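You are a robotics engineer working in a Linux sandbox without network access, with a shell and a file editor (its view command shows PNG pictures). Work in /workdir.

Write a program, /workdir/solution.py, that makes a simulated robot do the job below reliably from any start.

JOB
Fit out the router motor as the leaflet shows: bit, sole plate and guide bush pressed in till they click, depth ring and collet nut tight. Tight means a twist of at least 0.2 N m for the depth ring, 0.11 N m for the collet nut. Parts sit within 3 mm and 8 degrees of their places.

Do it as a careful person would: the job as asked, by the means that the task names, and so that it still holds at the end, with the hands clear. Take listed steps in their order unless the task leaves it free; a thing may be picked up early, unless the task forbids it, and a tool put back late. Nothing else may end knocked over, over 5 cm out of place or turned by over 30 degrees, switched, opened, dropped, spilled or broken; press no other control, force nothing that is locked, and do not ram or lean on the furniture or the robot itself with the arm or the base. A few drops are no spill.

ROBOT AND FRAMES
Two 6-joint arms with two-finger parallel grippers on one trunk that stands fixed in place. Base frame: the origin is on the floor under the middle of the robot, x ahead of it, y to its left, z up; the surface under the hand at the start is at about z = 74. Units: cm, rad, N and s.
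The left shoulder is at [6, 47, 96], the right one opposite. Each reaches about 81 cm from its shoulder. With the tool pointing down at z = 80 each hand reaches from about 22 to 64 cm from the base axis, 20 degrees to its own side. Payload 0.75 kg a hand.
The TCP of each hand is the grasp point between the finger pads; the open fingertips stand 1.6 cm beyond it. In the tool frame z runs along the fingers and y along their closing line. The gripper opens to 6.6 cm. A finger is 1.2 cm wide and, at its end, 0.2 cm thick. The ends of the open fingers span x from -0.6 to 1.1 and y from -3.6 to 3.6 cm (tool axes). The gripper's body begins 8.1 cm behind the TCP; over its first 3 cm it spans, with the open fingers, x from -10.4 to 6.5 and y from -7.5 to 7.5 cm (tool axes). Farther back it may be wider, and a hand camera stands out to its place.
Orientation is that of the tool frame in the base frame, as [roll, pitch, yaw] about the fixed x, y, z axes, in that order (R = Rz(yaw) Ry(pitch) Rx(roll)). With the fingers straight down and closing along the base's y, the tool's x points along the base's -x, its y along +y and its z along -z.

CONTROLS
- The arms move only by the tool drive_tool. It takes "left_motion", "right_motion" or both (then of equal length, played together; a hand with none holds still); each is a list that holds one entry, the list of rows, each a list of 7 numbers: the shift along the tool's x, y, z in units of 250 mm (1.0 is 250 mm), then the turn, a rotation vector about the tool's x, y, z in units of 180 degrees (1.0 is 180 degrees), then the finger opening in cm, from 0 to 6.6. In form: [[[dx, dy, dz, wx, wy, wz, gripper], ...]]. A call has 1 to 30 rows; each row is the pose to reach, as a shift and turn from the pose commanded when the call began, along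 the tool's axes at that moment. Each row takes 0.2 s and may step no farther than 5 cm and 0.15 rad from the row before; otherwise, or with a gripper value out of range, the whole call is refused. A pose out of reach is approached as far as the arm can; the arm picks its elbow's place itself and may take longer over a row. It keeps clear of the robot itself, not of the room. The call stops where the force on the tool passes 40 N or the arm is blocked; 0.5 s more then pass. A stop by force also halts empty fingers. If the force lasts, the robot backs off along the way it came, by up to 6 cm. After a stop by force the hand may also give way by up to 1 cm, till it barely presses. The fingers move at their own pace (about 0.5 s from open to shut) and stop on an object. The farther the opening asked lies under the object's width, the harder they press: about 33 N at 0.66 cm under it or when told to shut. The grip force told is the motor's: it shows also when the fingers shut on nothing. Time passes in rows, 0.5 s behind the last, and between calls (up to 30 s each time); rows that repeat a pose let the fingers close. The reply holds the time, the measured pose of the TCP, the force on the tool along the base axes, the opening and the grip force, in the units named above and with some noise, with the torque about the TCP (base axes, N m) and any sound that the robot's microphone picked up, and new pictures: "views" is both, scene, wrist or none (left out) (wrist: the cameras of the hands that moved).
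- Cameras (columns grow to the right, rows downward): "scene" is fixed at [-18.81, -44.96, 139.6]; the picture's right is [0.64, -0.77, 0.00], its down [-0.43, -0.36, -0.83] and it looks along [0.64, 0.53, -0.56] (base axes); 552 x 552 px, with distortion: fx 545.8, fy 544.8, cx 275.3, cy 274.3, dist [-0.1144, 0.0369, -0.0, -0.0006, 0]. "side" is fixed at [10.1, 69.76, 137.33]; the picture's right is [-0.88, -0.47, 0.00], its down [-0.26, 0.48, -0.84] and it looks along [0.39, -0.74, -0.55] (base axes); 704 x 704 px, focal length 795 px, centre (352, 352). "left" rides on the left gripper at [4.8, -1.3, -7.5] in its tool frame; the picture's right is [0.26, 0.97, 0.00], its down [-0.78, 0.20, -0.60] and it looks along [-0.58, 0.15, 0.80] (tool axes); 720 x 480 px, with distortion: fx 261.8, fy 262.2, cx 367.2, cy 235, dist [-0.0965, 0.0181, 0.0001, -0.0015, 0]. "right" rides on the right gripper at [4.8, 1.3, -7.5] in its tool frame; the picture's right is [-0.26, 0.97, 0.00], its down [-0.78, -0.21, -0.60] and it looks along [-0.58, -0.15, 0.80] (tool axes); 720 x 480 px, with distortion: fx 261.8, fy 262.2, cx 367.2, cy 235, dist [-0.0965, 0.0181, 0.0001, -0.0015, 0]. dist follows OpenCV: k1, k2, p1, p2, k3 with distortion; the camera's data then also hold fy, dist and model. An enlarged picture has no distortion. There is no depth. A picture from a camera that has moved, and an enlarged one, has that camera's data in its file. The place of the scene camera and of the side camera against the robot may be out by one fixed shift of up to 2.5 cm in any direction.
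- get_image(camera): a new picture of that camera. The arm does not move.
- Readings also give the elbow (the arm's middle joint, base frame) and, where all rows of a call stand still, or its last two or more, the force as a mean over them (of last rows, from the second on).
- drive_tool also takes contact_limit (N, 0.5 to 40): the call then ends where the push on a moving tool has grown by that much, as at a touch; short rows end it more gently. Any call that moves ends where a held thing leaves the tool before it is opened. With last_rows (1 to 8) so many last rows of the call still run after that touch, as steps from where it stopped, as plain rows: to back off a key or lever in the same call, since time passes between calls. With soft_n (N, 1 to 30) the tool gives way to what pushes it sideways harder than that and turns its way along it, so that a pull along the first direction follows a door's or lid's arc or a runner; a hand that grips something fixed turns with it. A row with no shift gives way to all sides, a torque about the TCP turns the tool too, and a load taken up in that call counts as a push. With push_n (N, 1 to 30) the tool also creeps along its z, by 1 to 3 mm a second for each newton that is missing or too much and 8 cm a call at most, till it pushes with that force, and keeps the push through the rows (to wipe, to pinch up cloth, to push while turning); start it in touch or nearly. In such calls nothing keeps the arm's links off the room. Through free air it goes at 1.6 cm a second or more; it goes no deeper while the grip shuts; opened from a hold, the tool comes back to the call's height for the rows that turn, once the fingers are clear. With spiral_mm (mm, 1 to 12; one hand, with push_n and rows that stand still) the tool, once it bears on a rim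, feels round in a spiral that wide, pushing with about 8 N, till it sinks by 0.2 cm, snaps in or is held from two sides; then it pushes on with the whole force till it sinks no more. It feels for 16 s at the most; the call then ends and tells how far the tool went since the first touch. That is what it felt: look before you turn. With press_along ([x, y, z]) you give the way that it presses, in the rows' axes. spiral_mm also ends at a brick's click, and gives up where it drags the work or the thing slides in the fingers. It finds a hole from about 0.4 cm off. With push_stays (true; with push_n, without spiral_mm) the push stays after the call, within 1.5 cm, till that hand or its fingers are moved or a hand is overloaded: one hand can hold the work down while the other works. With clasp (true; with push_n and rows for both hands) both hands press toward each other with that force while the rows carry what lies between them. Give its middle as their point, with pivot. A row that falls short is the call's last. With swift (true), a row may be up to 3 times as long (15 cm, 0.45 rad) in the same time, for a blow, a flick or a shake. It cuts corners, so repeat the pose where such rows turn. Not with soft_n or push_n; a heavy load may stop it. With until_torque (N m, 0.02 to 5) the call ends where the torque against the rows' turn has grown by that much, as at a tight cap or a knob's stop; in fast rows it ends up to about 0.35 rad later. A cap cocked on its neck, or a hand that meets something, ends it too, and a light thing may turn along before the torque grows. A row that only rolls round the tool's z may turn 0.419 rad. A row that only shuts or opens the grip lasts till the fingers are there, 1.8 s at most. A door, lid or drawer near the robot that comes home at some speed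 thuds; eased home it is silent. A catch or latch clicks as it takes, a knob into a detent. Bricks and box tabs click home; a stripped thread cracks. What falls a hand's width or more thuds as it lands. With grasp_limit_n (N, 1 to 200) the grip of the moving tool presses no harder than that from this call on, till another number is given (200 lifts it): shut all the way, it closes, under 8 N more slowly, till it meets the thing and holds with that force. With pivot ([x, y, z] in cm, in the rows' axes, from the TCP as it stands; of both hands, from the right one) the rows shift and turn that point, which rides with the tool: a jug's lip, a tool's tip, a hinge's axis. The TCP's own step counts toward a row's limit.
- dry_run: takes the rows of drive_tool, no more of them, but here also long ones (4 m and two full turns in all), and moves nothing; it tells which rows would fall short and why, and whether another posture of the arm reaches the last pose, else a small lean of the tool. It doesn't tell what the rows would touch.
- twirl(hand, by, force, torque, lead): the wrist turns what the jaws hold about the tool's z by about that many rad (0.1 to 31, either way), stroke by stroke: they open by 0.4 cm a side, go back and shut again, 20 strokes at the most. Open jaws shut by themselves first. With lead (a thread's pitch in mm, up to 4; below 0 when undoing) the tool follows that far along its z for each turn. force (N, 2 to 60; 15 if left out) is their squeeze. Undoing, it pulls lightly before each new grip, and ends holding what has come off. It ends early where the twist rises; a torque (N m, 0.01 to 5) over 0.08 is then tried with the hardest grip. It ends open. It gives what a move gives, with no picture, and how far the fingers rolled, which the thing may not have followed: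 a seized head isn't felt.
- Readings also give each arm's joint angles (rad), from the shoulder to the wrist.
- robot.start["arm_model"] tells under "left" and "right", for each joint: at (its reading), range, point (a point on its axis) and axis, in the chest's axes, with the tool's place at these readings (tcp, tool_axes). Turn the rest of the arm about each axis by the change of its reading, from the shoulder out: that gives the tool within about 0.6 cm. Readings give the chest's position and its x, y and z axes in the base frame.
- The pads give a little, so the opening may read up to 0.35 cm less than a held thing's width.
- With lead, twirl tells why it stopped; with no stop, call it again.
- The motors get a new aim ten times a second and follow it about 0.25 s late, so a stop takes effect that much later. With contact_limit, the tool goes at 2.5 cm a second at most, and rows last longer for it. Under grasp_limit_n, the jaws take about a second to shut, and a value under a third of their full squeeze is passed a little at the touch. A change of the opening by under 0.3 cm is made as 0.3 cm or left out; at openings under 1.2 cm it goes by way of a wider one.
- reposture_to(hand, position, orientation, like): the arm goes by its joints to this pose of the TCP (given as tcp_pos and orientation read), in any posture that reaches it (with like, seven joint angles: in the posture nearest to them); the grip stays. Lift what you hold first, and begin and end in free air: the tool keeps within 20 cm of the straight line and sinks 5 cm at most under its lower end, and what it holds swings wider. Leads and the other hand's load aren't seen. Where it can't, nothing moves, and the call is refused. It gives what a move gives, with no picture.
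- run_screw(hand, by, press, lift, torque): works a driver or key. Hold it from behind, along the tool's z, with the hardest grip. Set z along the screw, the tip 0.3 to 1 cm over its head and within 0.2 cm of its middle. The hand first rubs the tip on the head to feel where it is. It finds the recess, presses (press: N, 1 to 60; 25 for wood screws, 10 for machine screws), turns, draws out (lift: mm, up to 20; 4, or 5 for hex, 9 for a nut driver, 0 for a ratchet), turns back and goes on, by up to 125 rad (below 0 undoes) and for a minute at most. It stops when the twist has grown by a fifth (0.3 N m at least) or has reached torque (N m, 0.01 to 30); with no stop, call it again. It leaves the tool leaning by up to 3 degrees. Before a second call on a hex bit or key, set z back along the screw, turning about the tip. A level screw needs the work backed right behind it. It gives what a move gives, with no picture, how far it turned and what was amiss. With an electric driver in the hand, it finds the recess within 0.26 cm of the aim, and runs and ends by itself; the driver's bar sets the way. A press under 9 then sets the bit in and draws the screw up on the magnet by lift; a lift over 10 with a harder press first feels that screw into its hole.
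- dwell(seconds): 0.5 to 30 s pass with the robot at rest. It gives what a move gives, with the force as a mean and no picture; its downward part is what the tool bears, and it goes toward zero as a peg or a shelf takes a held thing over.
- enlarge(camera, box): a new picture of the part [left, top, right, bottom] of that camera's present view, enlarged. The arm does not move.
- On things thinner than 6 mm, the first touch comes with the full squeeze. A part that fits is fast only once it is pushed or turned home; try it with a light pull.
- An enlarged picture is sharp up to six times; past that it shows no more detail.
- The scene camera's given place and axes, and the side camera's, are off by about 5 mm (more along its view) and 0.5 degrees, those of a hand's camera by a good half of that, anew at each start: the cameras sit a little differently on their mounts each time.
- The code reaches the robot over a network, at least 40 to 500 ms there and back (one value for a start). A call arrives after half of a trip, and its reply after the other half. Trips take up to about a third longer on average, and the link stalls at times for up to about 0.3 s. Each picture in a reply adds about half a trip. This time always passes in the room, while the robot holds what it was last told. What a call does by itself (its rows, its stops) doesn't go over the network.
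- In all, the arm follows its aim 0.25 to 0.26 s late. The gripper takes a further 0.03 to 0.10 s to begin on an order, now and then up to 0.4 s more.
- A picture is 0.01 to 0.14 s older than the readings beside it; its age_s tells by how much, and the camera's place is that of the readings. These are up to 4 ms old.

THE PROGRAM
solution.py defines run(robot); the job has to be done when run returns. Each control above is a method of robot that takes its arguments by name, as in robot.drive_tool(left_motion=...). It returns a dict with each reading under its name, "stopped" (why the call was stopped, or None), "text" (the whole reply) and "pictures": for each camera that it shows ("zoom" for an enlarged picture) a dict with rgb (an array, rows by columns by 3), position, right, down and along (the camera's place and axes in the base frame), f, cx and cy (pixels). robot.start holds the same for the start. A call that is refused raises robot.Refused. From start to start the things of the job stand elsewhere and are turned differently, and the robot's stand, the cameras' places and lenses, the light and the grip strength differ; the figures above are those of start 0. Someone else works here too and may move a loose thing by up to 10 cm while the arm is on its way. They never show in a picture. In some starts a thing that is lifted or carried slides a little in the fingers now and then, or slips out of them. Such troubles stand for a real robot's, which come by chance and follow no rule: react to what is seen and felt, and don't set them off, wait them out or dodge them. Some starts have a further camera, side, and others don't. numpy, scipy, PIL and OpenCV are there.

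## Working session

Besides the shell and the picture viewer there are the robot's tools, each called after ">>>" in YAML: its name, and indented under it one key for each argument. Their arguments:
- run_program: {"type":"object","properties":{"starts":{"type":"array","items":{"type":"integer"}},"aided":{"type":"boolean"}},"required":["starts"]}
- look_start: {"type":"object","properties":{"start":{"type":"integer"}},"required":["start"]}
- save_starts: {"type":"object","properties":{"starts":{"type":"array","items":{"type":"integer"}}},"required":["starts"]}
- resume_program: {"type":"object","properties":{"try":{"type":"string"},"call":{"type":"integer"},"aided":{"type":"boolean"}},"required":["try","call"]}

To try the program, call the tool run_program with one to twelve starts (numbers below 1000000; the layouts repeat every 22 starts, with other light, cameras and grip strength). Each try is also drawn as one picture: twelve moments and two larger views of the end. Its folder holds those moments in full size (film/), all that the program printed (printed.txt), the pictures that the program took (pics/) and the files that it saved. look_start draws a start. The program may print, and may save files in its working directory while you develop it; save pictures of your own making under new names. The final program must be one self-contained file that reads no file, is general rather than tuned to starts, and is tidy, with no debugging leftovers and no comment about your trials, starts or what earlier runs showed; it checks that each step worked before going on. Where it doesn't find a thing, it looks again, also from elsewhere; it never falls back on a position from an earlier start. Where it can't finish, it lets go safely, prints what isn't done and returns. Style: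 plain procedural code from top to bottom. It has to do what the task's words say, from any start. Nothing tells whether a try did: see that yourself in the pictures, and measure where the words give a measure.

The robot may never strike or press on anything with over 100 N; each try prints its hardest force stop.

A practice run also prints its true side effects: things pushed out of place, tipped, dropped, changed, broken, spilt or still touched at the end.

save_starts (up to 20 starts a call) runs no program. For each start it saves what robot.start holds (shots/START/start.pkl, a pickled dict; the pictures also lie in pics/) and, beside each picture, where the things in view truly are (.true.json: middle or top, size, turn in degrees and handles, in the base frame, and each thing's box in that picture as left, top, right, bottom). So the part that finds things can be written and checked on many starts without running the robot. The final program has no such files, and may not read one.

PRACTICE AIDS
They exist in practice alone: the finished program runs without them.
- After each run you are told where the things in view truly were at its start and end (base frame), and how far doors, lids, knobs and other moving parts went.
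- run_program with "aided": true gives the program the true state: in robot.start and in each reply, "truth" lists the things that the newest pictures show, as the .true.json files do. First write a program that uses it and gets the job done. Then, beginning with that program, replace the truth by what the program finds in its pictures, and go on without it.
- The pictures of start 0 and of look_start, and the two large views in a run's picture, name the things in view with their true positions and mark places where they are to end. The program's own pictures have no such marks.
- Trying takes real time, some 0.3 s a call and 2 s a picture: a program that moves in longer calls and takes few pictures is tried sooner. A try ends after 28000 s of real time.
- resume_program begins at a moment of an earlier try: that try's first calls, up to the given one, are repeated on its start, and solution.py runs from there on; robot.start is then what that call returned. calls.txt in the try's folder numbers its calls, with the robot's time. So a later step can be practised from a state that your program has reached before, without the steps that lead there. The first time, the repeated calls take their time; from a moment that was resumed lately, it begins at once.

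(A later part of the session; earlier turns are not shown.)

```bash
cd /workdir/dev; cat parts/c_arms.py parts/d_vision.py
```

```text
# ---------------------------------------------------------------- arms
# Joint angles q are the true ones: the readings plus the offsets found by calibration.

LINKS = ((Z, (0, 0, 0)), (Y, (5.955, 0, 30)), (Y, (0, 0, 20)), (Z, (0, 0, 10)), (Y, (0, 0, 10)), (Z, (0, 0, 9.98)))
LOWEST, HIGHEST = np.array([[-2.6, -1.5, 0.5, -2.7, 0.14, -2.8], [2.6, 1.15, 2.85, 2.7, 2.0, 2.8]])
READ_SIGNS = {"left": np.array([-1, 1, 1, -1, 1, -1]), "right": np.ones(6)}
STIFFNESS = np.array([43, 265, 227, 10, 37, 10]) * 100.0   # N cm / rad
LAG = np.array([[-0.0035, 0.003, -0.002, -0.004, -0.004, -0.005],   # how far a joint rests from its command
                [0.0035, 0.036, 0.014, 0.004, 0.008, 0.005]])      # after rising, and after falling


def shoulder(hand):
    return np.array([6, 47 * SIDE[hand], 96.0])


def link_poses(hand, q):
    poses = [frame(shoulder(hand))]
    for joint, (axis, link) in enumerate(LINKS):
        poses.append(poses[-1] @ turn(axis, q[..., joint]) @ frame(link))
    return poses


def tool_at(hand, q=None):
    return link_poses(hand, arms[hand].q if q is None else q)[-1]


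def joints_for(hand, pose):
    """The joint angles, elbow up and wrist bent down, that put the tool at the pose or nearest to it."""
    wrist = spot(pose) - 19.98 * pose[..., :3, Z] - shoulder(hand)
    upper, crank = np.hypot(5.955, 30), np.arctan2(5.955, 30)
    bend = np.arccos(np.clip(((wrist ** 2).sum(-1) - upper ** 2 - 900) / (60 * upper), -1, 1))
    q1 = np.arctan2(wrist[..., 1], wrist[..., 0])
    q2 = np.arctan2(norm(wrist[..., :2], axis=-1), wrist[..., 2]) - np.arctan2(30 * np.sin(bend), upper + 30 * np.cos(bend)) - crank
    q3 = bend + crank
    rest = turn(Y, -q2 - q3) @ turn(Z, -q1) @ pose
    return np.stack([q1, q2, q3, np.arctan2(rest[..., 1, 2], rest[..., 0, 2]), np.arccos(np.clip(rest[..., 2, 2], -1, 1)),
                     np.arctan2(rest[..., 2, 1], -rest[..., 2, 0])], -1)


def reachable(q):
    return ((q > LOWEST) & (q < HIGHEST)).all(-1)


def strain(q):
    """Grows as the arm comes near full stretch, a straight wrist or a joint's end."""
    near = np.maximum(LOWEST + (0.4, 0.4, 0.6, 1.0, 0.3, 0.8) - q, q - HIGHEST + (0.4, 0.3, 0.4, 1.0, 0.3, 0.8))
    return (np.maximum(near, 0) ** 2 * (5, 5, 8, 2, 15, 2)).sum(-1)


def leaning(yaw, tilt):
    """The tool's axes when it leans from straight down towards the yaw, its camera underneath."""
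    return turn(Z, yaw) @ turn(Y, np.pi - tilt)


def bearing(hand, point):
    return np.arctan2(*(point - shoulder(hand))[1::-1])


def read_pose(reply, hand):
    return frame(reply[hand + "_tcp_pos"], Rotation.from_euler("xyz", reply[hand + "_orientation"]).as_matrix())


def note(reply):
    """Keeps the readings of a reply."""
    for hand, arm in arms.items():
        arm.q = joints_for(hand, read_pose(reply, hand)) + arm.offset
        arm.opening, arm.force = reply[hand + "_opening"], np.array(reply[hand + "_force"])
        arm.torque = np.array(reply[hand + "_torque"])
    return reply


def take_command(robot, hand):
    """Commands the arm to stay where it is, so that its commanded pose is known."""
    arm = arms[hand]
    q = arm.q - arm.offset - arm.lag.mean(0)
    arm.command = tool_at(hand, q)
    angles = Rotation.from_matrix(arm.command[:3, :3]).as_euler("xyz")
    note(robot.reposture_to(hand=hand, position=spot(arm.command).tolist(), orientation=angles.tolist(),
                            like=np.insert(q * READ_SIGNS[hand], 2, 0).tolist()))
    arm.aim, arm.slack = arm.q.copy(), arm.lag.mean(0)


def send(robot, hand, commands, **options):
    """Plays commanded poses. Returns all that the replies told, and whether every row ran."""
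    arm, poses, told = arms[hand], [arms[hand].command], ""
    for command in commands:
        step = vector_of(inv(poses[-1]) @ command)
        poses += list(between(poses[-1], command, int(max(norm(step[:3]) / 4.5, norm(step[3:]) / 0.14)) + 1))
    for first in range(1, len(poses), 30):
        batch = np.array(poses[first:first + 30])
        rows = vector_of(inv(arm.command) @ batch) / (25, 25, 25, np.pi, np.pi, np.pi)
        rows = np.c_[rows, np.full(len(rows), arm.grip)].tolist()
        reply = note(robot.drive_tool(**{hand + "_motion": [rows]}, views="none", **options))
        arm.command, told = batch[-1], told + reply["text"]
        if reply["stopped"] or "out of reach" in reply["text"]:
            take_command(robot, hand)
            return told, False
    return told, True


def yielding(hand, q, force):
    """How far the joints' commands must lead for the tool to push with this force."""
    poses = link_poses(hand, q)
    axes = np.array([pose[:3, axis] for pose, (axis, _) in zip(poses, LINKS)])
    levers = spot(poses[-1]) - spot(np.array(poses[:-1]))
    return np.cross(axes, levers) @ force / STIFFNESS


def follow(robot, hand, path, pace=1.0, free=True, push=0.0):
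    """Moves through joint angles, each command leading its joint by the lag that friction causes.

    In free air the lag is learnt anew from where the joints come to rest. With push, the tool
    bears down with that many N.
    """
    arm = arms[hand]
    start = arm.q.copy()
    path = np.vstack([start, path])
    steps = vector_of(inv(tool_at(hand, path[:-1])) @ tool_at(hand, path[1:]))
    lengths = np.max([norm(steps[:, :3], axis=1) / 3.5, norm(steps[:, 3:], axis=1) / 0.13, abs(np.diff(path, axis=0)).max(1) / 0.25], 0)
    marks = np.r_[0, np.cumsum(lengths + 1e-9)]
    count = int(marks[-1] / pace) + 2
    speeds = np.minimum(np.minimum(np.arange(count), np.arange(count)[::-1]) + 1, 3)
    times = np.cumsum(speeds) / speeds.sum() * marks[-1]
    commands, falling, last = [], np.full(6, -1), start.copy()
    for q in np.stack([np.interp(times, marks, angles) for angles in path.T], 1):
        moves = abs(q - last) > 0.0005
        falling[moves] = (q < last)[moves]
        last[moves] = q[moves]
        arm.slack = np.where(falling < 0, arm.slack, arm.lag[falling, range(6)])
        arm.aim = np.where(falling < 0, arm.aim, q)
        commands.append(arm.aim - arm.slack - arm.offset + yielding(hand, q, (0, 0, -push)))
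    told, done = send(robot, hand, tool_at(hand, np.array(commands)))
    if done and free:
        learnt = arm.lag[falling, range(6)] + 0.7 * (arm.q - arm.aim)
        for joint in np.flatnonzero(falling >= 0):
            arm.lag[falling[joint], joint] = np.clip(learnt[joint], *(LAG[falling[joint], joint] + np.array([-0.02, 0.02])))
    return told, done


def go_straight(robot, hand, goal, **how):
    return follow(robot, hand, joints_for(hand, between(tool_at(hand), goal, 12)), **how)


def settle(robot, hand, goal, within=0.05):
    """Goes straight to the goal, and corrects what friction leaves over."""
    for _ in range(5):
        if not go_straight(robot, hand, goal, pace=0.5)[1]:
            return False
        miss = vector_of(inv(goal) @ tool_at(hand))
        if norm(miss[:3]) < within and norm(miss[3:]) < 0.2 * within:
            break
    return norm(miss[:3]) < 0.3


def set_grip(robot, hand, opening, squeeze=200):
    arm = arms[hand]
    arm.grip = opening
    send(robot, hand, [arm.command] * 3, grasp_limit_n=squeeze)
    return arm.opening


# ---------------------------------------------------------------- keeping clear

def hand_spheres(hand, opening):
    """The hand as spheres (x, y, z, radius) in the tool frame."""
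    spheres = [(x, s * (opening / 2 + y), 1.6 - back, 0)
               for back in (0, 0.4, 0.8, 1.3, 2, 2.8, 3.7, 4.7, 5.7, 6.7, 8) for s in (1, -1)
               for x in (-0.5 - 0.3 * min(back, 6.7), 0.1, 0.7 + 0.33 * back * (back < 7)) for y in (0.086 * back, min(0.2 + 0.36 * back, 2.7))]
    spheres += [(x, y, -8.9, 1.4) for x in (-0.9, 0.9) for y in np.linspace(-6.5, 6.5, 8)]
    spheres += [(5.3, -1.3 * SIDE[hand], -8.3, 1.4), (2.8, 0, -9.5, 1.5), (-8.6, 0, -11.2, 3.2), (-4, 0, -11.5, 2.6),
                (-0.5, 0, -11.5, 3), (0, 0, -15.5, 3.8), (0, 0, -20, 4.5)]
    return np.array(spheres)


def arm_spheres(hand, q, opening):
    """Centres for each row of joint angles, and radii, of spheres that cover the arm."""
    poses, spheres = link_poses(hand, q), hand_spheres(hand, opening)
    forearm = [spot(poses[2]) + k * (spot(poses[4]) - spot(poses[2])) for k in np.linspace(0, 0.85, 7)]
    return np.concatenate([apply(poses[-1], spheres[:, :3]), np.stack(forearm, -2)], -2), np.r_[spheres[:, 3], [4.2] * 7]


def bench_height():
    return fitted["motor"][2, 3] if fitted else 74.0


def room_for(points, radii, skip=()):
    """For each row of spheres, the least distance to the things that aren't skipped."""
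    gaps = np.full(points.shape[:-1], 9.0)
    for name, pose in {**things, **fitted}.items():
        near = norm(points - apply(pose, SHAPES[name].middle), axis=-1) < SHAPES[name].size + radii + 5
        if name not in skip and near.any():
            away = distances(SHAPES[name], apply(inv(pose), points[near])) - np.broadcast_to(radii, near.shape)[near]
            gaps[near] = np.minimum(gaps[near], away)
    return gaps.min(-1)


def room_between(points, radii, hand, q):
    """For each row of spheres, the least distance to an arm at the joint angles q."""
    centres, sizes = arm_spheres(hand, q, OPEN)
    keep = (sizes > 0) | (np.arange(len(sizes)) % 7 == 0)
    few = (radii > 0) | (np.arange(len(radii)) % 7 == 0)
    return (norm(points[:, few, None] - centres[keep], axis=-1) - radii[few, None] - sizes[keep]).min((1, 2))


def room(hand, q, opening=None, skip=(), load=None, alone=False):
    """For each row of joint angles, the clearance of the arm and of its load (name, pose in the tool)."""
    points, radii = arm_spheres(hand, q, arms[hand].opening if opening is None else opening)
    gaps = room_for(points, radii, skip)
    lows = points[..., 2] - radii - bench_height()
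    gaps = np.minimum(gaps, np.where(radii > 0, lows, 6 * lows).min(-1))
    if load:
        carried = apply(tool_at(hand, q) @ load[1], SHAPES[load[0]].corners)
        gaps = np.min([gaps, room_for(carried, 0.3, skip), carried[..., 2].min(-1) - bench_height()], 0)
    if not alone:
        gaps = np.minimum(gaps, room_between(points, radii, OTHER[hand], arms[OTHER[hand]].q) - 1.5)
    return gaps


def lifted(hand, q):
    """Joint angles for the same tool pose, raised and drawn towards the shoulder by various amounts."""
    pose = tool_at(hand, q)
    up, back = grid((0, 5, 11, 18, 26), (0, 6, 14))
    angle = bearing(hand, spot(pose))
    options = joints_for(hand, shift(-back * np.cos(angle), -back * np.sin(angle), up) @ pose)
    return np.vstack([q, options[1:][reachable(options[1:])]])


def travel(robot, hand, goal):
    """Goes to joint angles by the shortest way that gives all things a wide berth."""
    arm = arms[hand]
    ends = room(hand, np.array([arm.q, goal]), load=arm.load)
    least, best = min(1.0, ends.min() - 0.15), None

    def leg(a, b):
        path = np.linspace(a, b, int(abs(b - a).max() / 0.04) + 3)
        gaps, places = room(hand, path, load=arm.load), spot(tool_at(hand, path))
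        steps = norm(np.diff(places, axis=0), axis=1) + 4 * abs(b - a).max() / len(path)
        return (steps * (1 + np.maximum(5 - gaps[1:], 0) ** 2 / 3)).sum() if gaps.min() > least else np.inf

    outs = [(leg(arm.q, q), q) for q in lifted(hand, arm.q)]
    ins = [(leg(q, goal), q) for q in lifted(hand, goal)]
    for (first, a), (last, b) in sorted(product(outs, ins), key=lambda pair: pair[0][0] + pair[1][0]):
        bound = first + last + norm(spot(tool_at(hand, a)) - spot(tool_at(hand, b))) + 4 * abs(b - a).max()
        if bound < (0.9 * best[0] if best else np.inf):
            cost = first + last + leg(a, b)
            if cost < (best[0] if best else np.inf):
                best = cost, [arm.q, a, b, goal]
    if not best:
        return False
    path = np.vstack([np.linspace(a, b, 12)[1:] for a, b in zip(best[1], best[1][1:])])
    return follow(robot, hand, path)[1]


def park(robot, hand):
    """Takes the hand up and aside, out of the other's way."""
    return travel(robot, hand, joints_for(hand, shift(30, 34 * SIDE[hand], 106) @ leaning(-0.4 * SIDE[hand], 0.3)))


# ---------------------------------------------------------------- seeing
# A shape is fitted by moving its edges onto the changes of colour in the pictures.

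def camera_pose(picture):
    u, _, vt = np.linalg.svd(np.array([picture["right"], picture["down"], picture["along"]], float).T)
    return frame(picture["position"], u @ vt)


def place_view(view):
    """Sets the pose of a hand camera's view by the arm's calibration."""
    arm = arms[view.hand]
    view.tool = tool_at(view.hand, view.readings + arm.offset)
    view.pose = view.tool @ arm.mount @ motion(arm.mount_error)
    return view


def take_view(robot, hand, window):
    picture = robot.enlarge(camera=hand, box=[int(round(edge)) for edge in window])["pictures"]["zoom"]
    readings = joints_for(hand, camera_pose(picture) @ inv(arms[hand].mount))
    image = cv2.GaussianBlur(picture["rgb"].astype(np.float32), (0, 0), 0.8)
    return place_view(Record(hand=hand, readings=readings, opening=arms[hand].opening, image=image, slopes=None,
                             focal=picture["f"], centre=np.array([picture["cx"], picture["cy"]])))


def look_at(robot, hand, point, radius):
    """An enlarged view of what lies within the radius of a point."""
    arm = arms[hand]
    x, y, depth = apply(inv(tool_at(hand) @ arm.mount @ motion(arm.mount_error)), point)
    middle = cv2.projectPoints(np.array([[x, y, depth]]), np.zeros(3), np.zeros(3), *arm.lens)[0].ravel()
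    half = np.clip(arm.lens[0][0, 0] * radius / depth, 40, 240) * np.array([1.5, 1])
    middle = np.clip(middle, half, (720, 480) - half)
    return take_view(robot, hand, [*(middle - half), *(middle + half)])


def pixels(view, points):
    seen = apply(inv(view.pose), points)
    return view.focal * seen[..., :2] / np.maximum(seen[..., 2:], 1e-3) + view.centre


def on_level(view, pixel, height):
    """Where the ray through a pixel meets a level plane."""
    way = view.pose[:3, :3] @ np.r_[(pixel - view.centre) / view.focal, 1]
    return spot(view.pose) + way * (height - view.pose[2, 3]) / way[2]


def outline(shape, eye, spacing):
    """Points on a shape's edges, and the edges' directions there."""
    points, ways = [], []
    for kind, start, *sizes in shape.edges:
        if kind == "rim":
            count = max(8, int(2 * np.pi * sizes[0] / spacing))
            circle = turn(Z, (np.arange(count) + 0.5) * 2 * np.pi / count)
            points.append(start + sizes[0] * circle[:, :3, X])
            ways.append(circle[:, :3, Y])
            continue
        segments = [(start, sizes[0] - start)]
        if kind == "flank":
            x, y = eye[:2] - start[:2]
            angles = np.arctan2(y, x) + np.arccos(min(1, sizes[0] / np.hypot(x, y))) * np.array([-1, 1])
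            segments = [(start + sizes[0] * way, np.array([0, 0, sizes[1]])) for way in turn(Z, angles)[:, :3, X]]
        for foot, way in segments:
            steps = np.linspace(0, 1, max(1, int(norm(way) / spacing)) + 2)[1:-1]
            points.append(foot + steps[:, None] * way)
            ways.append(np.tile(way / norm(way), (len(steps), 1)))
    return np.vstack(points), np.vstack(ways)


def edges_in_view(view, shape, pose, screens, spacing=5):
    """The edge points that show: in the shape's frame, as pixels, and their normals in the picture."""
    eye = apply(inv(pose), spot(view.pose))
    scale = view.focal / norm(eye - shape.middle)
    points, ways = outline(shape, eye, spacing / scale)
    places = apply(pose, points)
    seen = pixels(view, places)
    along = (pixels(view, apply(pose, points + 0.01 * ways)) - seen) / 0.01
    length = norm(along, axis=1)
    keep = ((seen > 3) & (seen < np.array(view.image.shape[1::-1]) - 4)).all(1) & (length > 0.2 * scale)
    keep[keep] = ~hidden(shape, points[keep], eye, 0.03)
    for screen, at in screens:
        keep[keep] = ~hidden(screen, apply(inv(at), places[keep]), apply(inv(at), spot(view.pose)), -0.03)
    return points[keep], seen[keep], along[keep, ::-1] * (-1, 1) / length[keep, None]


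def changes_across(view, seen, normals, reach):
    """Offsets along each normal at which the colour changes fastest, and their weights."""
    offsets = np.arange(-reach - 2, reach + 3)
    colours = 0
    for aside in (-1.5, 0, 1.5):
        at = seen[:, None] + offsets[:, None] * normals[:, None] + aside * normals[:, None, ::-1] * (1, -1)
        colours = colours + cv2.remap(view.image, at.astype(np.float32), None, cv2.INTER_LINEAR, borderMode=cv2.BORDER_REPLICATE) / 3
    slope = norm(colours[:, 2:] - colours[:, :-2], axis=2) / 2
    a, b, c = slope[:, :-2], slope[:, 1:-1], slope[:, 2:]
    peak = (b >= a) & (b > c)
    return offsets[2:-2] + peak * 0.5 * (a - c) / np.minimum(a - 2 * b + c, -1e-6), peak * b * b / (b * b + 36)


def fit(views, shape, pose, doubt, reach=16, screens=()):
    """Fits a shape near a pose. Doubt is how far off each of its six coordinates may be.

    Returns the pose, the share of edge points that were found, and the covariance about the shape's middle.
    """
    pivot, prior = frame(shape.middle), np.diag(1 / np.square(doubt))
    change, blur = np.zeros(6), reach / 2

    def moved(by):
        return pose @ pivot @ motion(by) @ inv(pivot)

    while True:
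        rows = []
        for view in views:
            points, seen, normals = edges_in_view(view, shape, moved(change), screens)
            if len(points) > 2:
                rates = ((pixels(view, apply(moved(change + 1e-4 * np.eye(6)), points)) - seen) * normals).sum(2).T / 1e-4
                rows.append((rates, *changes_across(view, seen, normals, int(2 * blur) + 2)))
        if not rows:
            return pose, 0.0, inv(prior)
        rates, offsets, weights = (np.vstack(column) for column in zip(*rows))
        step = np.zeros(6)
        for _ in range(5):
            pull = weights * np.exp(-0.5 * ((offsets - (rates @ step)[:, None]) / blur) ** 2)
            found = pull.sum(1) / (pull.sum(1) + 0.15)
            weighted = rates.T * found / (8 * blur ** 2)
            step = np.linalg.solve(weighted @ rates + prior, weighted @ ((pull * offsets).sum(1) / (pull.sum(1) + 1e-9)) - prior @ change)
        change += step
        if blur <= 1:
            return moved(change), float(found.mean()), inv(weighted @ rates + prior)
        blur = max(1, 0.7 * blur)


def slide(view, shape, pose, reach, screens=()):
    """Slides a shape across the view, by up to reach cm, to where its edges match best. Returns pose and score."""
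    _, seen, normals = edges_in_view(view, shape, pose, screens, 7)
    if len(seen) < 3:
        return pose, 0.0
    if view.slopes is None:
        small = cv2.pyrDown(view.image)
        across, down = cv2.Sobel(small, -1, 1, 0) / 8, cv2.Sobel(small, -1, 0, 1) / 8
        slopes = np.array([norm(across * np.cos(a) + down * np.sin(a), axis=2) for a in np.arange(8) * np.pi / 8], np.float32)
        slopes = np.maximum(slopes - 1.2 * np.roll(slopes, 4, 0), 0)
        view.slopes = np.array([cv2.GaussianBlur(slope / (slope + 8), (0, 0), 1.2) for slope in slopes])
    step = 2 * apply(inv(view.pose) @ pose, shape.middle)[2] / view.focal
    span = int(np.clip(reach / step, 1, 90))
    padded = np.pad(view.slopes, ((0, 0), (span, span), (span, span)))
    ways = np.round(np.arctan2(normals[:, 1], normals[:, 0]) * 8 / np.pi).astype(int) % 8
    scores = sum(padded[way, row:row + 2 * span + 1, column:column + 2 * span + 1]
                 for way, (column, row) in zip(ways, np.round(seen / 2).astype(int)))
    row, column = np.unravel_index(scores.argmax(), scores.shape)
    return frame(view.pose[:3, :2] @ (column - span, row - span) * step) @ pose, float(scores.max() / len(seen))


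def fingers_in(view):
    return finger_shape(view.opening), view.tool
```

```bash
cd /workdir/dev; cat parts/e_calibrate.py parts/f_survey.py; cat hooks.py x1.py off.py build.py
```

```text
# ---------------------------------------------------------------- calibration

def wake(robot):
    for hand in HANDS:
        picture = robot.start["pictures"][hand]
        matrix = np.array([[picture["f"], 0, picture["cx"]], [0, picture.get("fy", picture["f"]), picture["cy"]], [0, 0, 1]])
        arms[hand] = Record(offset=np.zeros(6), lag=LAG.copy(), grip=OPEN, load=None, mount_error=np.zeros(6),
                            mount=inv(read_pose(robot.start, hand)) @ camera_pose(picture),
                            lens=(matrix, np.array(picture.get("dist", np.zeros(5)), float)))
    note(robot.start)
    for hand in HANDS:
        take_command(robot, hand)


def sight_motor(robot, hand, guess, reach):
    """Looks at the motor near a guessed pose. Returns the view, with what it shows, or None."""
    motor = SHAPES["motor"]
    view = look_at(robot, hand, apply(guess, (0, 0, 7)), 11 + reach / 3)
    middle = frame(apply(guess, motor.middle), view.pose[:3, :3])
    ray = spot(middle) - spot(view.pose)
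    options = [frame(farther * ray) @ middle @ turn(Z, roll) @ inv(middle) @ guess
               for farther in (-0.08, 0, 0.08) for roll in (-0.1, -0.05, 0, 0.05, 0.1)]
    options = sorted((slide(view, motor, pose, reach, [fingers_in(view)]) for pose in options), key=lambda option: -option[1])
    fits = [fit([view], motor, pose, (2, 2, 2, 0.08, 0.08, 0.08), 24, [fingers_in(view)]) for pose, _ in options[:3]]
    pose, found, spread = max(fits, key=lambda result: result[1])
    view.motor, view.spread = inv(view.pose) @ pose, spread
    return view if found > 0.55 else None


def find_motor(robot, hand):
    """Finds the motor by its orange body, from one lookout after another."""
    for y, yaw, tilt in ((16, -30, 35), (24, -50, 40), (10, 0, 25), (20, -20, 50)):
        travel(robot, hand, joints_for(hand, shift(32, y * SIDE[hand], 104) @ leaning(yaw * DEG * SIDE[hand], tilt * DEG)))
        view = take_view(robot, hand, (0, 0, 720, 480))
        orange = cv2.inRange(cv2.cvtColor(view.image.astype(np.uint8), cv2.COLOR_RGB2HSV), (5, 150, 70), (18, 255, 255))
        _, _, stats, centres = cv2.connectedComponentsWithStats(cv2.morphologyEx(orange, cv2.MORPH_OPEN, np.ones((3, 3))))
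        places = [on_level(view, centres[k], 80.5) for k in 1 + np.argsort(-stats[1:, cv2.CC_STAT_AREA])[:5]]
        for x, y, _ in sorted(places, key=lambda place: abs(place[1]))[:3]:
            sighting = sight_motor(robot, hand, shift(x, y, 74), 5)
            if sighting:
                return sighting
    return None


def adjust(sightings):
    """Finds the joint offsets, camera mounts and motor pose that explain all sightings of the motor."""
    pivot = frame(SHAPES["motor"].middle)
    doubts = np.r_[np.tile(np.r_[0.01, 0.01, 0.01, 0.06, 0.02, 0.06, [0.2] * 3, [0.008] * 3], 2), 50, 50, 0.3, 0.05]
    weights = [np.linalg.cholesky(inv(view.spread + np.diag(np.square([0.07] * 3 + [0.003] * 3)))).T for view in sightings]

    def misses(values):
        for hand, own in zip(HANDS, values[:24].reshape(2, 12)):
            arms[hand].q += own[:6] - arms[hand].offset
            arms[hand].aim += own[:6] - arms[hand].offset
            arms[hand].offset, arms[hand].mount_error = own[:6].copy(), own[6:].copy()
        fitted["motor"] = shift(*values[24:27] + (48, 0, 74)) @ turn(Z, values[27])
        return np.concatenate([values / doubts] + [weight @ vector_of(inv(fitted["motor"] @ pivot) @ place_view(view).pose @ view.motor @ pivot)
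                                                   for view, weight in zip(sightings, weights)])

    misses(least_squares(misses, np.zeros(28), x_scale=doubts, loss="soft_l1", f_scale=2.5).x)


def calibrate(robot):
    """Views the motor from several postures of each arm, to learn where hands and cameras truly are."""
    sightings = []
    for hand in HANDS:
        park(robot, OTHER[hand])
        first = find_motor(robot, hand)
        if not first:
            return False
        sightings.append(first)
        adjust(sightings)
        for yaw, tilt, roll, away in ((0, 28, 55, 24), (0, 28, -55, 24), (-35, 52, 0, 21), (35, 52, 0, 21), (0, 42, 0, 16), (45, 66, 0, 20)):
            middle = apply(fitted["motor"], (0, 0, 8))
            extra = np.arange(0, 13, 3)
            poses = frame(middle) @ leaning(bearing(hand, middle) + yaw * DEG * SIDE[hand], tilt * DEG) @ turn(Z, roll * DEG) @ shift(z=-away - extra)
            options = joints_for(hand, poses)
            options = options[reachable(options) & (room(hand, options) > 3) & (spot(poses)[:, 2] > 91)]
            if len(options) and travel(robot, hand, options[0]):
                view = sight_motor(robot, hand, fitted["motor"], 4)
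                if view:
                    sightings.append(view)
                    adjust(sightings)
    return all(sum(view.hand == hand for view in sightings) >= 3 for hand in HANDS)


# ---------------------------------------------------------------- finding the parts

CELL = 0.2
MAP_X, MAP_Y = np.arange(18, 92, CELL), np.arange(-52, 56, CELL)
FOOT = {"sole": 1.4, "bit": 0.4, "shield": 0.5}       # above the bench, in rest or block
HEADINGS = range(0, 180, 10)
SOUGHT = {    # the levels of the map that show a thing, the headings tried there, and the turns that they leave open
    "block": ((0.3, 1.1), HEADINGS, (0, 180)), "sole": ((1.7,), HEADINGS, (0,)), "ring": ((0.3, 1.1), (0,), (0,)),
    "base": ((1.7, 3.9, 8.85), HEADINGS, (0, 180)), "nut": ((0.3, 1.1, 1.7), (0,), (0,)), "bush": ((0.3, 1.1), (0,), (0,)),
    "collet": ((0.3, 1.1, 1.7), (0,), (0,))}
LOOKOUTS = ((30, 20, -10, 0), (30, 20, -10, 28), (48, 26, -90, 25), (48, 28, -90, 0), (48, 42, -80, -8), (40, 40, 0, 15))
bench = Record(clear=None)    # for each cell of the map, how far it is from anything but bare bench


def bare_bench(views):
    """For each view of one camera, which pixels show the green bench."""
    hues = [cv2.medianBlur(np.log((view.image[..., 1:2] + 4) / (view.image[..., ::2] + 4))[..., [0, 1, 1]], 5)[..., :2] for view in views]
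    samples = np.vstack([hue[::8, ::8].reshape(-1, 2) for hue in hues])
    green = np.median(samples[samples[:, 0] > 0.6 * np.percentile(samples[:, 0], 90)], axis=0)
    masks = []
    for view, hue in zip(views, hues):
        mask = (norm(hue - green, axis=2) < 0.17).astype(np.float32)
        usual = cv2.blur(view.image[..., 1] * mask, (61, 61)) / (cv2.blur(mask, (61, 61)) + 1e-6)
        masks.append(mask * (view.image[..., 1] > 0.68 * usual))
    return masks


def filled(views, masks, height):
    """For each cell of the map, how surely it is filled at this height: no view looks through it to the bench."""
    cells = np.stack(np.meshgrid(MAP_X, MAP_Y, bench_height() + height, indexing="ij"), -1)[:, :, 0]
    through = seen = 0
    for view, mask in zip(views, masks):
        at = pixels(view, cells).astype(np.float32)
        through = through + cv2.remap(mask, at, None, cv2.INTER_LINEAR)
        seen = seen + cv2.remap(np.ones_like(mask), at, None, cv2.INTER_LINEAR)
    return np.exp(-3 * through / (seen + 0.01))


def cell_at(points):
    rows, columns = np.round((points[..., 0] - MAP_X[0]) / CELL), np.round((points[..., 1] - MAP_Y[0]) / CELL)
    return np.clip(rows, 0, len(MAP_X) - 1).astype(int), np.clip(columns, 0, len(MAP_Y) - 1).astype(int)


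def place_leaflet(occupied):
    """Finds the leaflet's stand behind the motor, and the wall behind that, by their footprints."""
    front = np.array([(-9.65, y, 0) for y in np.linspace(-20, 20, 21)])
    ends = np.array([(x, y, 0) for x in np.linspace(-8, 0, 5) for y in (-21, 21)])
    inward = np.vstack([np.tile((1, 0, 0), (len(front), 1)), -np.sign(ends) * (0, 1, 0)])
    x, y, yaw = grid(np.arange(14, 30, 0.7), np.arange(-18, 18, 0.7), np.arange(-12, 13, 2) * DEG)
    poses = fitted["motor"] @ shift(x, y) @ turn(Z, yaw)
    inside, outside = (occupied[cell_at(apply(poses, np.vstack([front, ends]) + step * inward))].mean(1) for step in (0.6, -0.6))
    things["leaflet"] = poses[np.argmax(inside - outside)]
    things["wall"] = shift(MAP_X[np.flatnonzero(occupied.mean(1) < 0.7).max()], 0, bench_height())


def screens_for(view, name):
    """What may hide the named thing in a view."""
    return [fingers_in(view)] + [(SHAPES[other], pose) for other, pose in {**things, **fitted}.items() if other not in (name, "wall")]


def match(views, name, poses, doubt, reach=12):
    """Fits a thing from each of the poses in the views that show it best. Returns the best score and pose."""
    shape, middle = SHAPES[name], apply(poses[0], SHAPES[name].middle)

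    def worth(view):
        inside = (abs(pixels(view, middle) - (360, 240)) < (350, 230)).all()
        return inside and len(edges_in_view(view, shape, poses[0], screens_for(view, name))[0])

    views = [view for view in sorted(views, key=worth, reverse=True)[:3] if worth(view)]
    if not views:
        return 0.0, poses[0]
    results = []
    for pose in poses:
        fits = [fit([view], shape, pose, doubt, reach, screens_for(view, name)) for view in views]
        results.append((np.mean([found for _, found, _ in fits]), max(fits, key=lambda result: result[1])[0]))
    return max(results, key=lambda result: result[0])


def standing(pose, name):
    """The pose of a thing that stands upright where the given pose is."""
    return shift(pose[0, 3], pose[1, 3], bench_height() + FOOT.get(name, 0)) @ turn(Z, yaw_of(pose))


def likely_places(fills, name, count):
    """The poses at which the map, level by level, looks most like the thing with free space round it."""
    shape, (levels, yaws, _) = SHAPES[name], SOUGHT[name]
    span = np.arange(-int(shape.size / CELL) - 7, int(shape.size / CELL) + 8) * CELL
    poses, responses = standing(np.eye(4), name) @ turn(Z, np.array(yaws) * DEG), 0
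    for level in levels:
        cells = np.stack(np.meshgrid(span, span, bench_height() + level, indexing="ij"), -1).reshape(-1, 3)
        away = np.array([distances(shape, apply(inv(pose), cells)).reshape(len(span), -1) for pose in poses])
        inside, around = away < 0.05, (away > 0.3) & (away < 1.2)
        responses += np.array([cv2.filter2D(fills[level], -1, a / a.sum() - b / b.sum()) for a, b in zip(inside, around)])
    best, places = responses.max(0), []
    for _ in range(8 * count):
        row, column = np.unravel_index(best.argmax(), best.shape)
        place = shift(MAP_X[row], MAP_Y[column]) @ poses[responses[:, row, column].argmax()]
        cv2.circle(best, (int(column), int(row)), int(shape.size / 2 / CELL) + 3, -9, -1)
        if room_for(np.vstack([spot(place), apply(place, shape.corners)]), 0.0, (name,)) > -0.2:
            places.append(place)
    return places[:count]


def identify(views, wanted):
    """Maps the bench from views of both cameras, and tells the wanted things by their outlines."""
    views = sorted(views, key=lambda view: view.hand)
    masks = sum((bare_bench([view for view in views if view.hand == hand]) for hand in HANDS), [])
    fills = {level: filled(views, masks, level) for level in (0.3, 1.1, 1.7, 3.9, 8.85)}
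    bench.clear = cv2.distanceTransform((np.minimum(fills[0.3], fills[1.1]) < 0.6).astype(np.uint8), cv2.DIST_L2, 3) * CELL
    place_leaflet(fills[0.3] > 0.7)
    for name, (_, _, ends) in SOUGHT.items():
        score, pose = 0.62, None
        sc=[]
        for place in likely_places(fills, name, 6) if name in wanted else ():
            option = match(views, name, place @ turn(Z, np.array(ends) * DEG), (0.6, 0.6, 0.1, 0.005, 0.005, 0.15))
            sc.append(round(float(option[0]),2))
            if option[0] > score:
                score, pose = option
            if score > 0.72:
                break
        print(name,sc,end=' ')
        if pose is not None:
            things[name] = standing(pose, name)
import pickle,time,base64,zlib,copy,re,traceback
np.set_printoptions(suppress=True,precision=3,linewidth=220)
DEV=Record(calls=0,views=[],log=[],truth={},t0=time.time(),now=0,save=True)
class Spy:
    def __init__(s,robot): s.robot=robot; s.start=robot.start; s.Refused=robot.Refused
    def __getattr__(s,k):
        f=getattr(s.robot,k)
        def g(**kw):
            DEV.calls+=1; r=f(**kw); DEV.now=r.get('time',DEV.now); DEV.last=r
            for t in (r.get('truth') or []): DEV.truth[t['name']]=t
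            extra=[l for l in r.get('text','').split('\n') if not re.match(r'(time|left_|right_|chest|left joints|right joints)',l)]
            if k!='enlarge' and k!='get_image' and (extra or r.get('stopped')): print('   [%d %s t=%.1f]'%(DEV.calls,k,DEV.now),r.get('stopped'),extra)
            return r
        return g
def say(*a): print('[%d t=%.0f r=%.0f]'%(DEV.calls,DEV.now,time.time()-DEV.t0),*a,flush=True)
def pv(T): v=vector_of(T); return np.r_[v[:3].round(2),np.degrees(v[3:]).round(1)]
_take_view=take_view
def take_view(robot,hand,window):
    v=_take_view(robot,hand,window); v.call=DEV.calls; v.index=len(DEV.views); DEV.views.append(v)
    if len(DEV.views)>12: old=DEV.views[-13]; DEV.views[-13]=pack(old)
    return v
def pack(v):
    if isinstance(v,dict): return v
    d={k:x for k,x in vars(v).items() if k not in('image','slopes','cache')}
    d['png']=cv2.imencode('.jpg',np.clip(v.image+.5,0,255).astype(np.uint8),[cv2.IMWRITE_JPEG_QUALITY,97,cv2.IMWRITE_JPEG_SAMPLING_FACTOR,cv2.IMWRITE_JPEG_SAMPLING_FACTOR_444])[1]; return d
def checkpoint(tag):
    pickle.dump(dict(arms=arms,things=things,fitted=fitted,calls=DEV.calls),open('state_%s.pkl'%tag,'wb')); say('checkpoint',tag)
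def restore(robot):
    s=pickle.loads(zlib.decompress(base64.b64decode(STATE))); arms.update(s['arms']); things.update(s['things']); fitted.update(s['fitted']); DEV.calls=s['calls']
    if 'left_tcp_pos' in robot.start: note(robot.start)
def dump():
    pickle.dump(dict(views=[pack(v) for v in DEV.views],log=DEV.log,arms=arms,things=things,fitted=fitted),open('dump.pkl','wb'))
_run=globals().get('run')
def run(robot):
    robot=Spy(robot)
    try:
        if STATE: restore(robot)
        experiment(robot)
    except Exception: traceback.print_exc(file=__import__('sys').stdout)
    finally: dump(); say('end')
def experiment(robot):
    wake(robot)
    ok=calibrate(robot); say('calibrated',ok,pv(fitted['motor']))
    for h in HANDS: print(h,np.degrees(arms[h].offset).round(2),arms[h].mount_error[:3],np.degrees(arms[h].mount_error[3:]).round(2),'\n',arms[h].lag)
    for v in DEV.views:
        d=v if isinstance(v,dict) else vars(v)
        if 'motor' in d: print(d['hand'],pv(inv(fitted['motor'])@place_view(Record(**d)).pose@d['motor']))
    checkpoint('cal')
    for h in HANDS[::-1]:
        s=SIDE[h]; park(robot,OTHER[h])
        for x,y,yaw,tilt in ((30,20,-10,0),(30,20,-10,28),(48,26,-90,25),(48,28,-90,0),(48,42,-80,-8),(40,40,0,15)):
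            q=joints_for(h,shift(x,y*s,106)@leaning(yaw*DEG*s,tilt*DEG))
            if not reachable(q) or not travel(robot,h,q): say('skip',h,x,y,q); continue
            for w in ((0,0,360,240),(360,0,720,240)): take_view(robot,h,w).tag='survey'
        for g in (6.6,3.0):
            set_grip(robot,h,g); look_at(robot,h,apply(tool_at(h),(0,0,0.6)),3).tag='fingers'
        set_grip(robot,h,6.6)
    say('done')
import sys,pickle,re,glob,importlib
sys.path.insert(0,'/workdir/dev')
import sol
from sol import *
from plot import grid as mosaic, plot
import cam
np.set_printoptions(suppress=True,precision=3,linewidth=220)
NAMES={'collet':'collet','base':'router base','shield':'chip shield','ring':'depth ring','nut':'collet nut','bit':'template bit','sole':'sole plate','bush':'guide bush','block':'collet block','leaflet':'leaflet'}
FOOT={'shield':74.5,'bit':74.4,'sole':75.4}
def truth(s):
    th=cam.truth(s%22); out={}
    for k,n in NAMES.items():
        if n in th:
            t=th[n]; out[k]=shift(*t['centre'][:2],FOOT.get(k,74.))@turn(Z,(t['yaw']+90)*DEG)
    return out
def load(run):
    d=pickle.load(open(glob.glob('/workdir/runs/%s/dump.pkl'%run)[0],'rb'))
    for k in ('arms','things','fitted'): getattr(sol,k).clear(); getattr(sol,k).update(d[k])
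    V=[]
    for v in d['views']:
        v=Record(**v); v.image=cv2.imdecode(v.png,1).astype(np.float32); v.slopes=None; v.tag=getattr(v,'tag',''); V.append(v)
    return V,d['log']
def pv(T): v=vector_of(T); return np.r_[v[:3].round(2),np.degrees(v[3:]).round(1)]
def bgr(v,scale=1): return cv2.resize(np.clip(v.image[:,:,::-1],0,255).astype(np.uint8),None,fx=scale,fy=scale,interpolation=cv2.INTER_CUBIC if scale>1 else cv2.INTER_AREA)
def draw(v,shape,T,screens=(),im=None,scale=1):
    if im is None: im=bgr(v,scale)
    P,uv,n=edges_in_view(v,shape,T,screens)
    if len(uv):
        o,w=changes_across(v,uv,n,4); k=(w*np.exp(-.5*o**2)).sum(1)
        for p,a in zip(uv,k): cv2.circle(im,tuple(int(x) for x in ((p+.5)*scale-.5)*16),16,(0,255,0) if a>.15 else (255,0,255),-1,cv2.LINE_AA,4)
    return im
def save(ims,n,name='a',flip=True): cv2.imwrite('/workdir/tmp/%s.png'%name,mosaic([np.ascontiguousarray(i[::-1,::-1]) if flip else i for i in ims],n))
#!/usr/bin/env python
# build.py [experiment.py] [state.pkl]: joins the parts (plus dev hooks and an experiment) into solution.py
import sys,glob,base64,zlib
src=''.join(open(f).read() for f in sorted(glob.glob('/workdir/dev/parts/*.py')))
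open('/workdir/dev/sol.py','w').write(src)
if len(sys.argv)>1 and sys.argv[1]!='final':
    st=base64.b64encode(zlib.compress(open(sys.argv[2],'rb').read())).decode() if len(sys.argv)>2 else ''
    src+='\n\nSTATE=%r\n'%st+open('/workdir/dev/hooks.py').read()+'\n'+open(sys.argv[1]).read()
if len(sys.argv)>1: open('/workdir/solution.py','w').write(src)
```

```bash
cd /workdir; ls; ls runs; ls dev; cat tmp/layouts.txt | head -60; ls runs/010_start7 runs/010_start7/film; cat runs/010_start7/printed.txt
```

```text
dev
pics
runs
shots
solution.py
start0
tmp
003_start0
004_start0
006_start0
007_start0
008_start0
009_start0
010_start12
010_start15
010_start2
010_start20
010_start21
010_start7
ba.py
base.py
build.py
cam.py
ds0.py
exp1.py
exp2.py
exp3.py
fit.py
hooks.py
kin.py
models.py
off.py
parts
plot.py
sol.py
t.py
t2.py
x1.py
0 ['scene', 'right', 'left', 'side'] [28.69, 4.31, 104.14] [35.99, -26.57, 107.14] [0.0, 0.0, 96.01] [-18.81 -44.96 139.6 ]
     chip shield [47.0, -24.8, 76.9] [4.6, 0.3, 4.8] -3.0 0
     collet [40.4, -30.8, 75.3] [1.2, 1.1, 2.6] -179.0 0
     collet block [47.2, -19.7, 74.9] [15.0, 7.0, 1.8] -93.0 0
     collet nut [33.2, -14.2, 75.1] [2.7, 2.6, 2.2] -5.0 0
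     depth ring [32.5, -0.5, 74.7] [5.9, 5.8, 1.4] 117.0 0
     guide bush [31.4, -26.1, 74.7] [2.9, 2.9, 1.4] -121.0 0
     leaflet [67.1, 4.9, 87.3] [42.0, 19.3, 26.5] -96.0 0
     router base [31.2, 23.5, 78.8] [9.0, 5.8, 9.6] 74.0 0
     sole plate [47.4, 30.1, 75.8] [9.0, 5.8, 0.8] -51.0 0
     sole rest [47.4, 30.1, 74.7] [7.0, 7.0, 1.4] -51.0 0
     template bit [47.2, -19.7, 77.6] [1.0, 1.0, 6.4] -93.0 0
1 ['scene', 'right', 'left', 'side'] [27.82, 21.85, 112.65] [33.56, -11.23, 104.25] [-0.0, 0.01, 96.01] [ -3.94  75.93 138.88]
     chip shield [50.6, -16.8, 76.9] [4.6, 0.3, 4.8] -3.0 0
     collet [32.6, -4.8, 75.3] [1.2, 1.1, 2.6] -22.0 0
     collet block [50.9, -11.7, 74.9] [15.0, 7.0, 1.8] -93.0 0
     collet nut [32.5, 13.2, 75.1] [2.7, 2.6, 2.2] -135.0 0
     depth ring [41.6, -8.2, 74.7] [5.9, 5.8, 1.4] -176.0 0
     guide bush [34.4, 7.6, 74.7] [2.9, 2.9, 1.4] -168.0 0
     router base [38.8, 28.1, 78.8] [9.0, 5.8, 9.6] 55.0 0
     sole plate [57.1, 39.5, 75.8] [9.0, 5.8, 0.8] -91.0 0
     template bit [50.9, -11.7, 77.6] [1.0, 1.0, 6.4] -93.0 0
2 ['scene', 'right', 'left', 'side'] [26.35, 12.1, 107.05] [26.59, -11.55, 106.81] [0.01, -0.01, 96.01] [ 21.92 -64.26 141.57]
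     chip shield [36.8, -27.0, 76.9] [4.6, 0.3, 4.8] -11.0 0
     collet [30.4, -3.4, 75.3] [1.2, 1.1, 2.6] -26.0 0
     collet block [37.8, -22.1, 74.9] [15.0, 7.0, 1.8] -101.0 0
     collet nut [46.7, -15.1, 75.1] [2.7, 2.6, 2.2] -36.0 0
     depth ring [49.2, 15.3, 74.7] [5.9, 5.8, 1.4] 114.0 0
     guide bush [33.2, -9.7, 74.7] [2.9, 2.9, 1.4] 0.0 0
     router base [66.5, 28.8, 78.8] [9.0, 5.8, 9.6] -117.0 0
     sole plate [50.2, 32.1, 75.8] [9.0, 5.8, 0.8] -65.0 0
     sole rest [50.2, 32.1, 74.7] [7.0, 7.0, 1.4] -65.0 0
     template bit [37.8, -22.1, 77.6] [1.0, 1.0, 6.4] -101.0 0
3 ['scene', 'right', 'left', 'side'] [34.21, 9.17, 104.19] [33.2, -25.45, 111.41] [-0.01, 0.02, 96.0] [ 13.45 -76.58 141.52]
     chip shield [50.6, -26.1, 76.9] [4.6, 0.3, 4.8] 10.0 0
     collet [35.2, -27.9, 75.3] [1.2, 1.1, 2.6] 80.0 0
     collet block [49.7, -21.1, 74.9] [15.0, 7.0, 1.8] -80.0 0
     collet nut [63.6, -34.6, 75.1] [2.7, 2.6, 2.2] -97.0 0
     depth ring [49.1, 15.4, 74.7] [5.9, 5.8, 1.4] -33.0 0
     guide bush [37.7, -21.3, 74.7] [2.9, 2.9, 1.4] 123.0 0
     leaflet [69.8, 3.7, 87.3] [42.0, 19.3, 26.5] -90.0 0
     router base [33.4, 6.1, 78.8] [9.0, 5.8, 9.6] 153.0 0
     sole plate [48.4, 31.1, 75.8] [9.0, 5.8, 0.8] -75.0 0
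     sole rest [48.4, 31.1, 74.7] [7.0, 7.0, 1.4] -75.0 0
     template bit [49.7, -21.1, 77.6] [1.0, 1.0, 6.4] -80.0 0
4 ['scene', 'right', 'left', 'side'] [34.26, 9.11, 104.21] [32.34, -14.39, 104.36] [-0.0, 0.0, 96.0] [-17.29 -38.06 149.11]
     chip shield [45.0, -26.0, 76.9] [4.6, 0.3, 4.8] 0.0 0
     collet [32.3, -4.1, 75.3] [1.2, 1.1, 2.6] 22.0 0
     collet block [45.0, -21.0, 74.9] [15.0, 7.0, 1.8] -90.0 0
     collet nut [31.8, -16.5, 75.1] [2.7, 2.6, 2.2] -152.0 0
     depth ring [30.3, 10.0, 74.7] [5.9, 5.8, 1.4] -145.0 0
     guide bush [34.9, -23.5, 74.7] [2.9, 2.9, 1.4] -173.0 0
     leaflet [61.2, 3.7, 87.3] [42.0, 19.3, 26.5] -93.0 0
     router base [34.1, 25.1, 78.8] [9.0, 5.8, 9.6] 76.0 0
     sole plate [47.9, 31.8, 75.8] [9.0, 5.8, 0.8] -77.0 0
     sole rest [47.9, 31.8, 74.7] [7.0, 7.0, 1.4] -77.0 0
     template bit [45.0, -21.0, 77.6] [1.0, 1.0, 6.4] -90.0 0
5 ['scene', 'right', 'left', 'side'] [26.89, 10.89, 107.48] [32.51, -14.04, 104.32] [-0.01, 0.0, 96.0] [ 54.68  64.09 152.84]
     chip shield [44.5, -18.6, 76.9] [4.6, 0.3, 4.8] 2.0 0
     collet [56.5, 18.9, 75.3] [1.2, 1.1, 2.6] 56.0 0
runs/010_start7:
calls.txt
dump.pkl
film
film.png
pics
printed.txt
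solution.py
state_cal.pkl

runs/010_start7/film:
00_0s.png
01_15s.png
02_25s.png
03_38s.png
04_48s.png
05_64s.png
06_70s.png
07_81s.png
08_88s.png
09_98s.png
10_104s.png
11_116s.png
[37 t=64 r=49] calibrated True [52.1   9.21 73.95  0.    0.    0.1 ]
left [-0.38  0.1  -0.08  1.5   1.25 -1.95] [-0.145  0.134  0.28 ] [ 0.02 -0.    0.03] 
 [[-0.002  0.003 -0.002 -0.011 -0.005 -0.006]
 [ 0.003  0.029  0.012  0.005  0.011  0.009]]
right [ 0.46  0.1  -0.14 -0.84  0.56  1.96] [ 0.171 -0.11   0.316] [-0.3   0.12  0.04] 
 [[-0.002  0.005 -0.001 -0.01  -0.007 -0.006]
 [ 0.003  0.047  0.013  0.01   0.008  0.01 ]]
left [  2.61 -15.53   2.2    2.6    0.5    0.1 ]
left [ 0.02  0.02  0.    0.   -0.1  -0.  ]
left [-0.01  0.01 -0.    0.   -0.    0.  ]
left [-0.04  0.   -0.   -0.    0.1  -0.1 ]
left [-0.    0.    0.01 -0.3   0.   -0.1 ]
left [-0.   -0.03 -0.02 -0.   -0.1  -0.1 ]
left [ 0.02 -0.02  0.04 -0.1  -0.1  -0.  ]
left [ 0.04  0.   -0.02  0.   -0.1   0.  ]
right [-12.59  -3.67   4.33  -1.9    1.7   -1.9 ]
right [-14.    -3.57   5.63   7.6    2.8    1.1 ]
right [ 0.07  0.06 -0.06  0.1  -0.2   0.1 ]
right [-0.01 -0.   -0.01  0.    0.1   0.1 ]
right [ 0.03 -0.02  0.   -0.   -0.1  -0.2 ]
right [-0.02  0.01  0.05  0.2   0.1   0.1 ]
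right [-0.    0.    0.03 -0.   -0.1   0.1 ]
right [-0.   -0.01  0.01  0.    0.    0.  ]
right [ 0.01 -0.   -0.05  0.   -0.2   0.1 ]
[37 t=64 r=49] checkpoint cal
[85 t=116 r=92] done
[85 t=116 r=92] end
```

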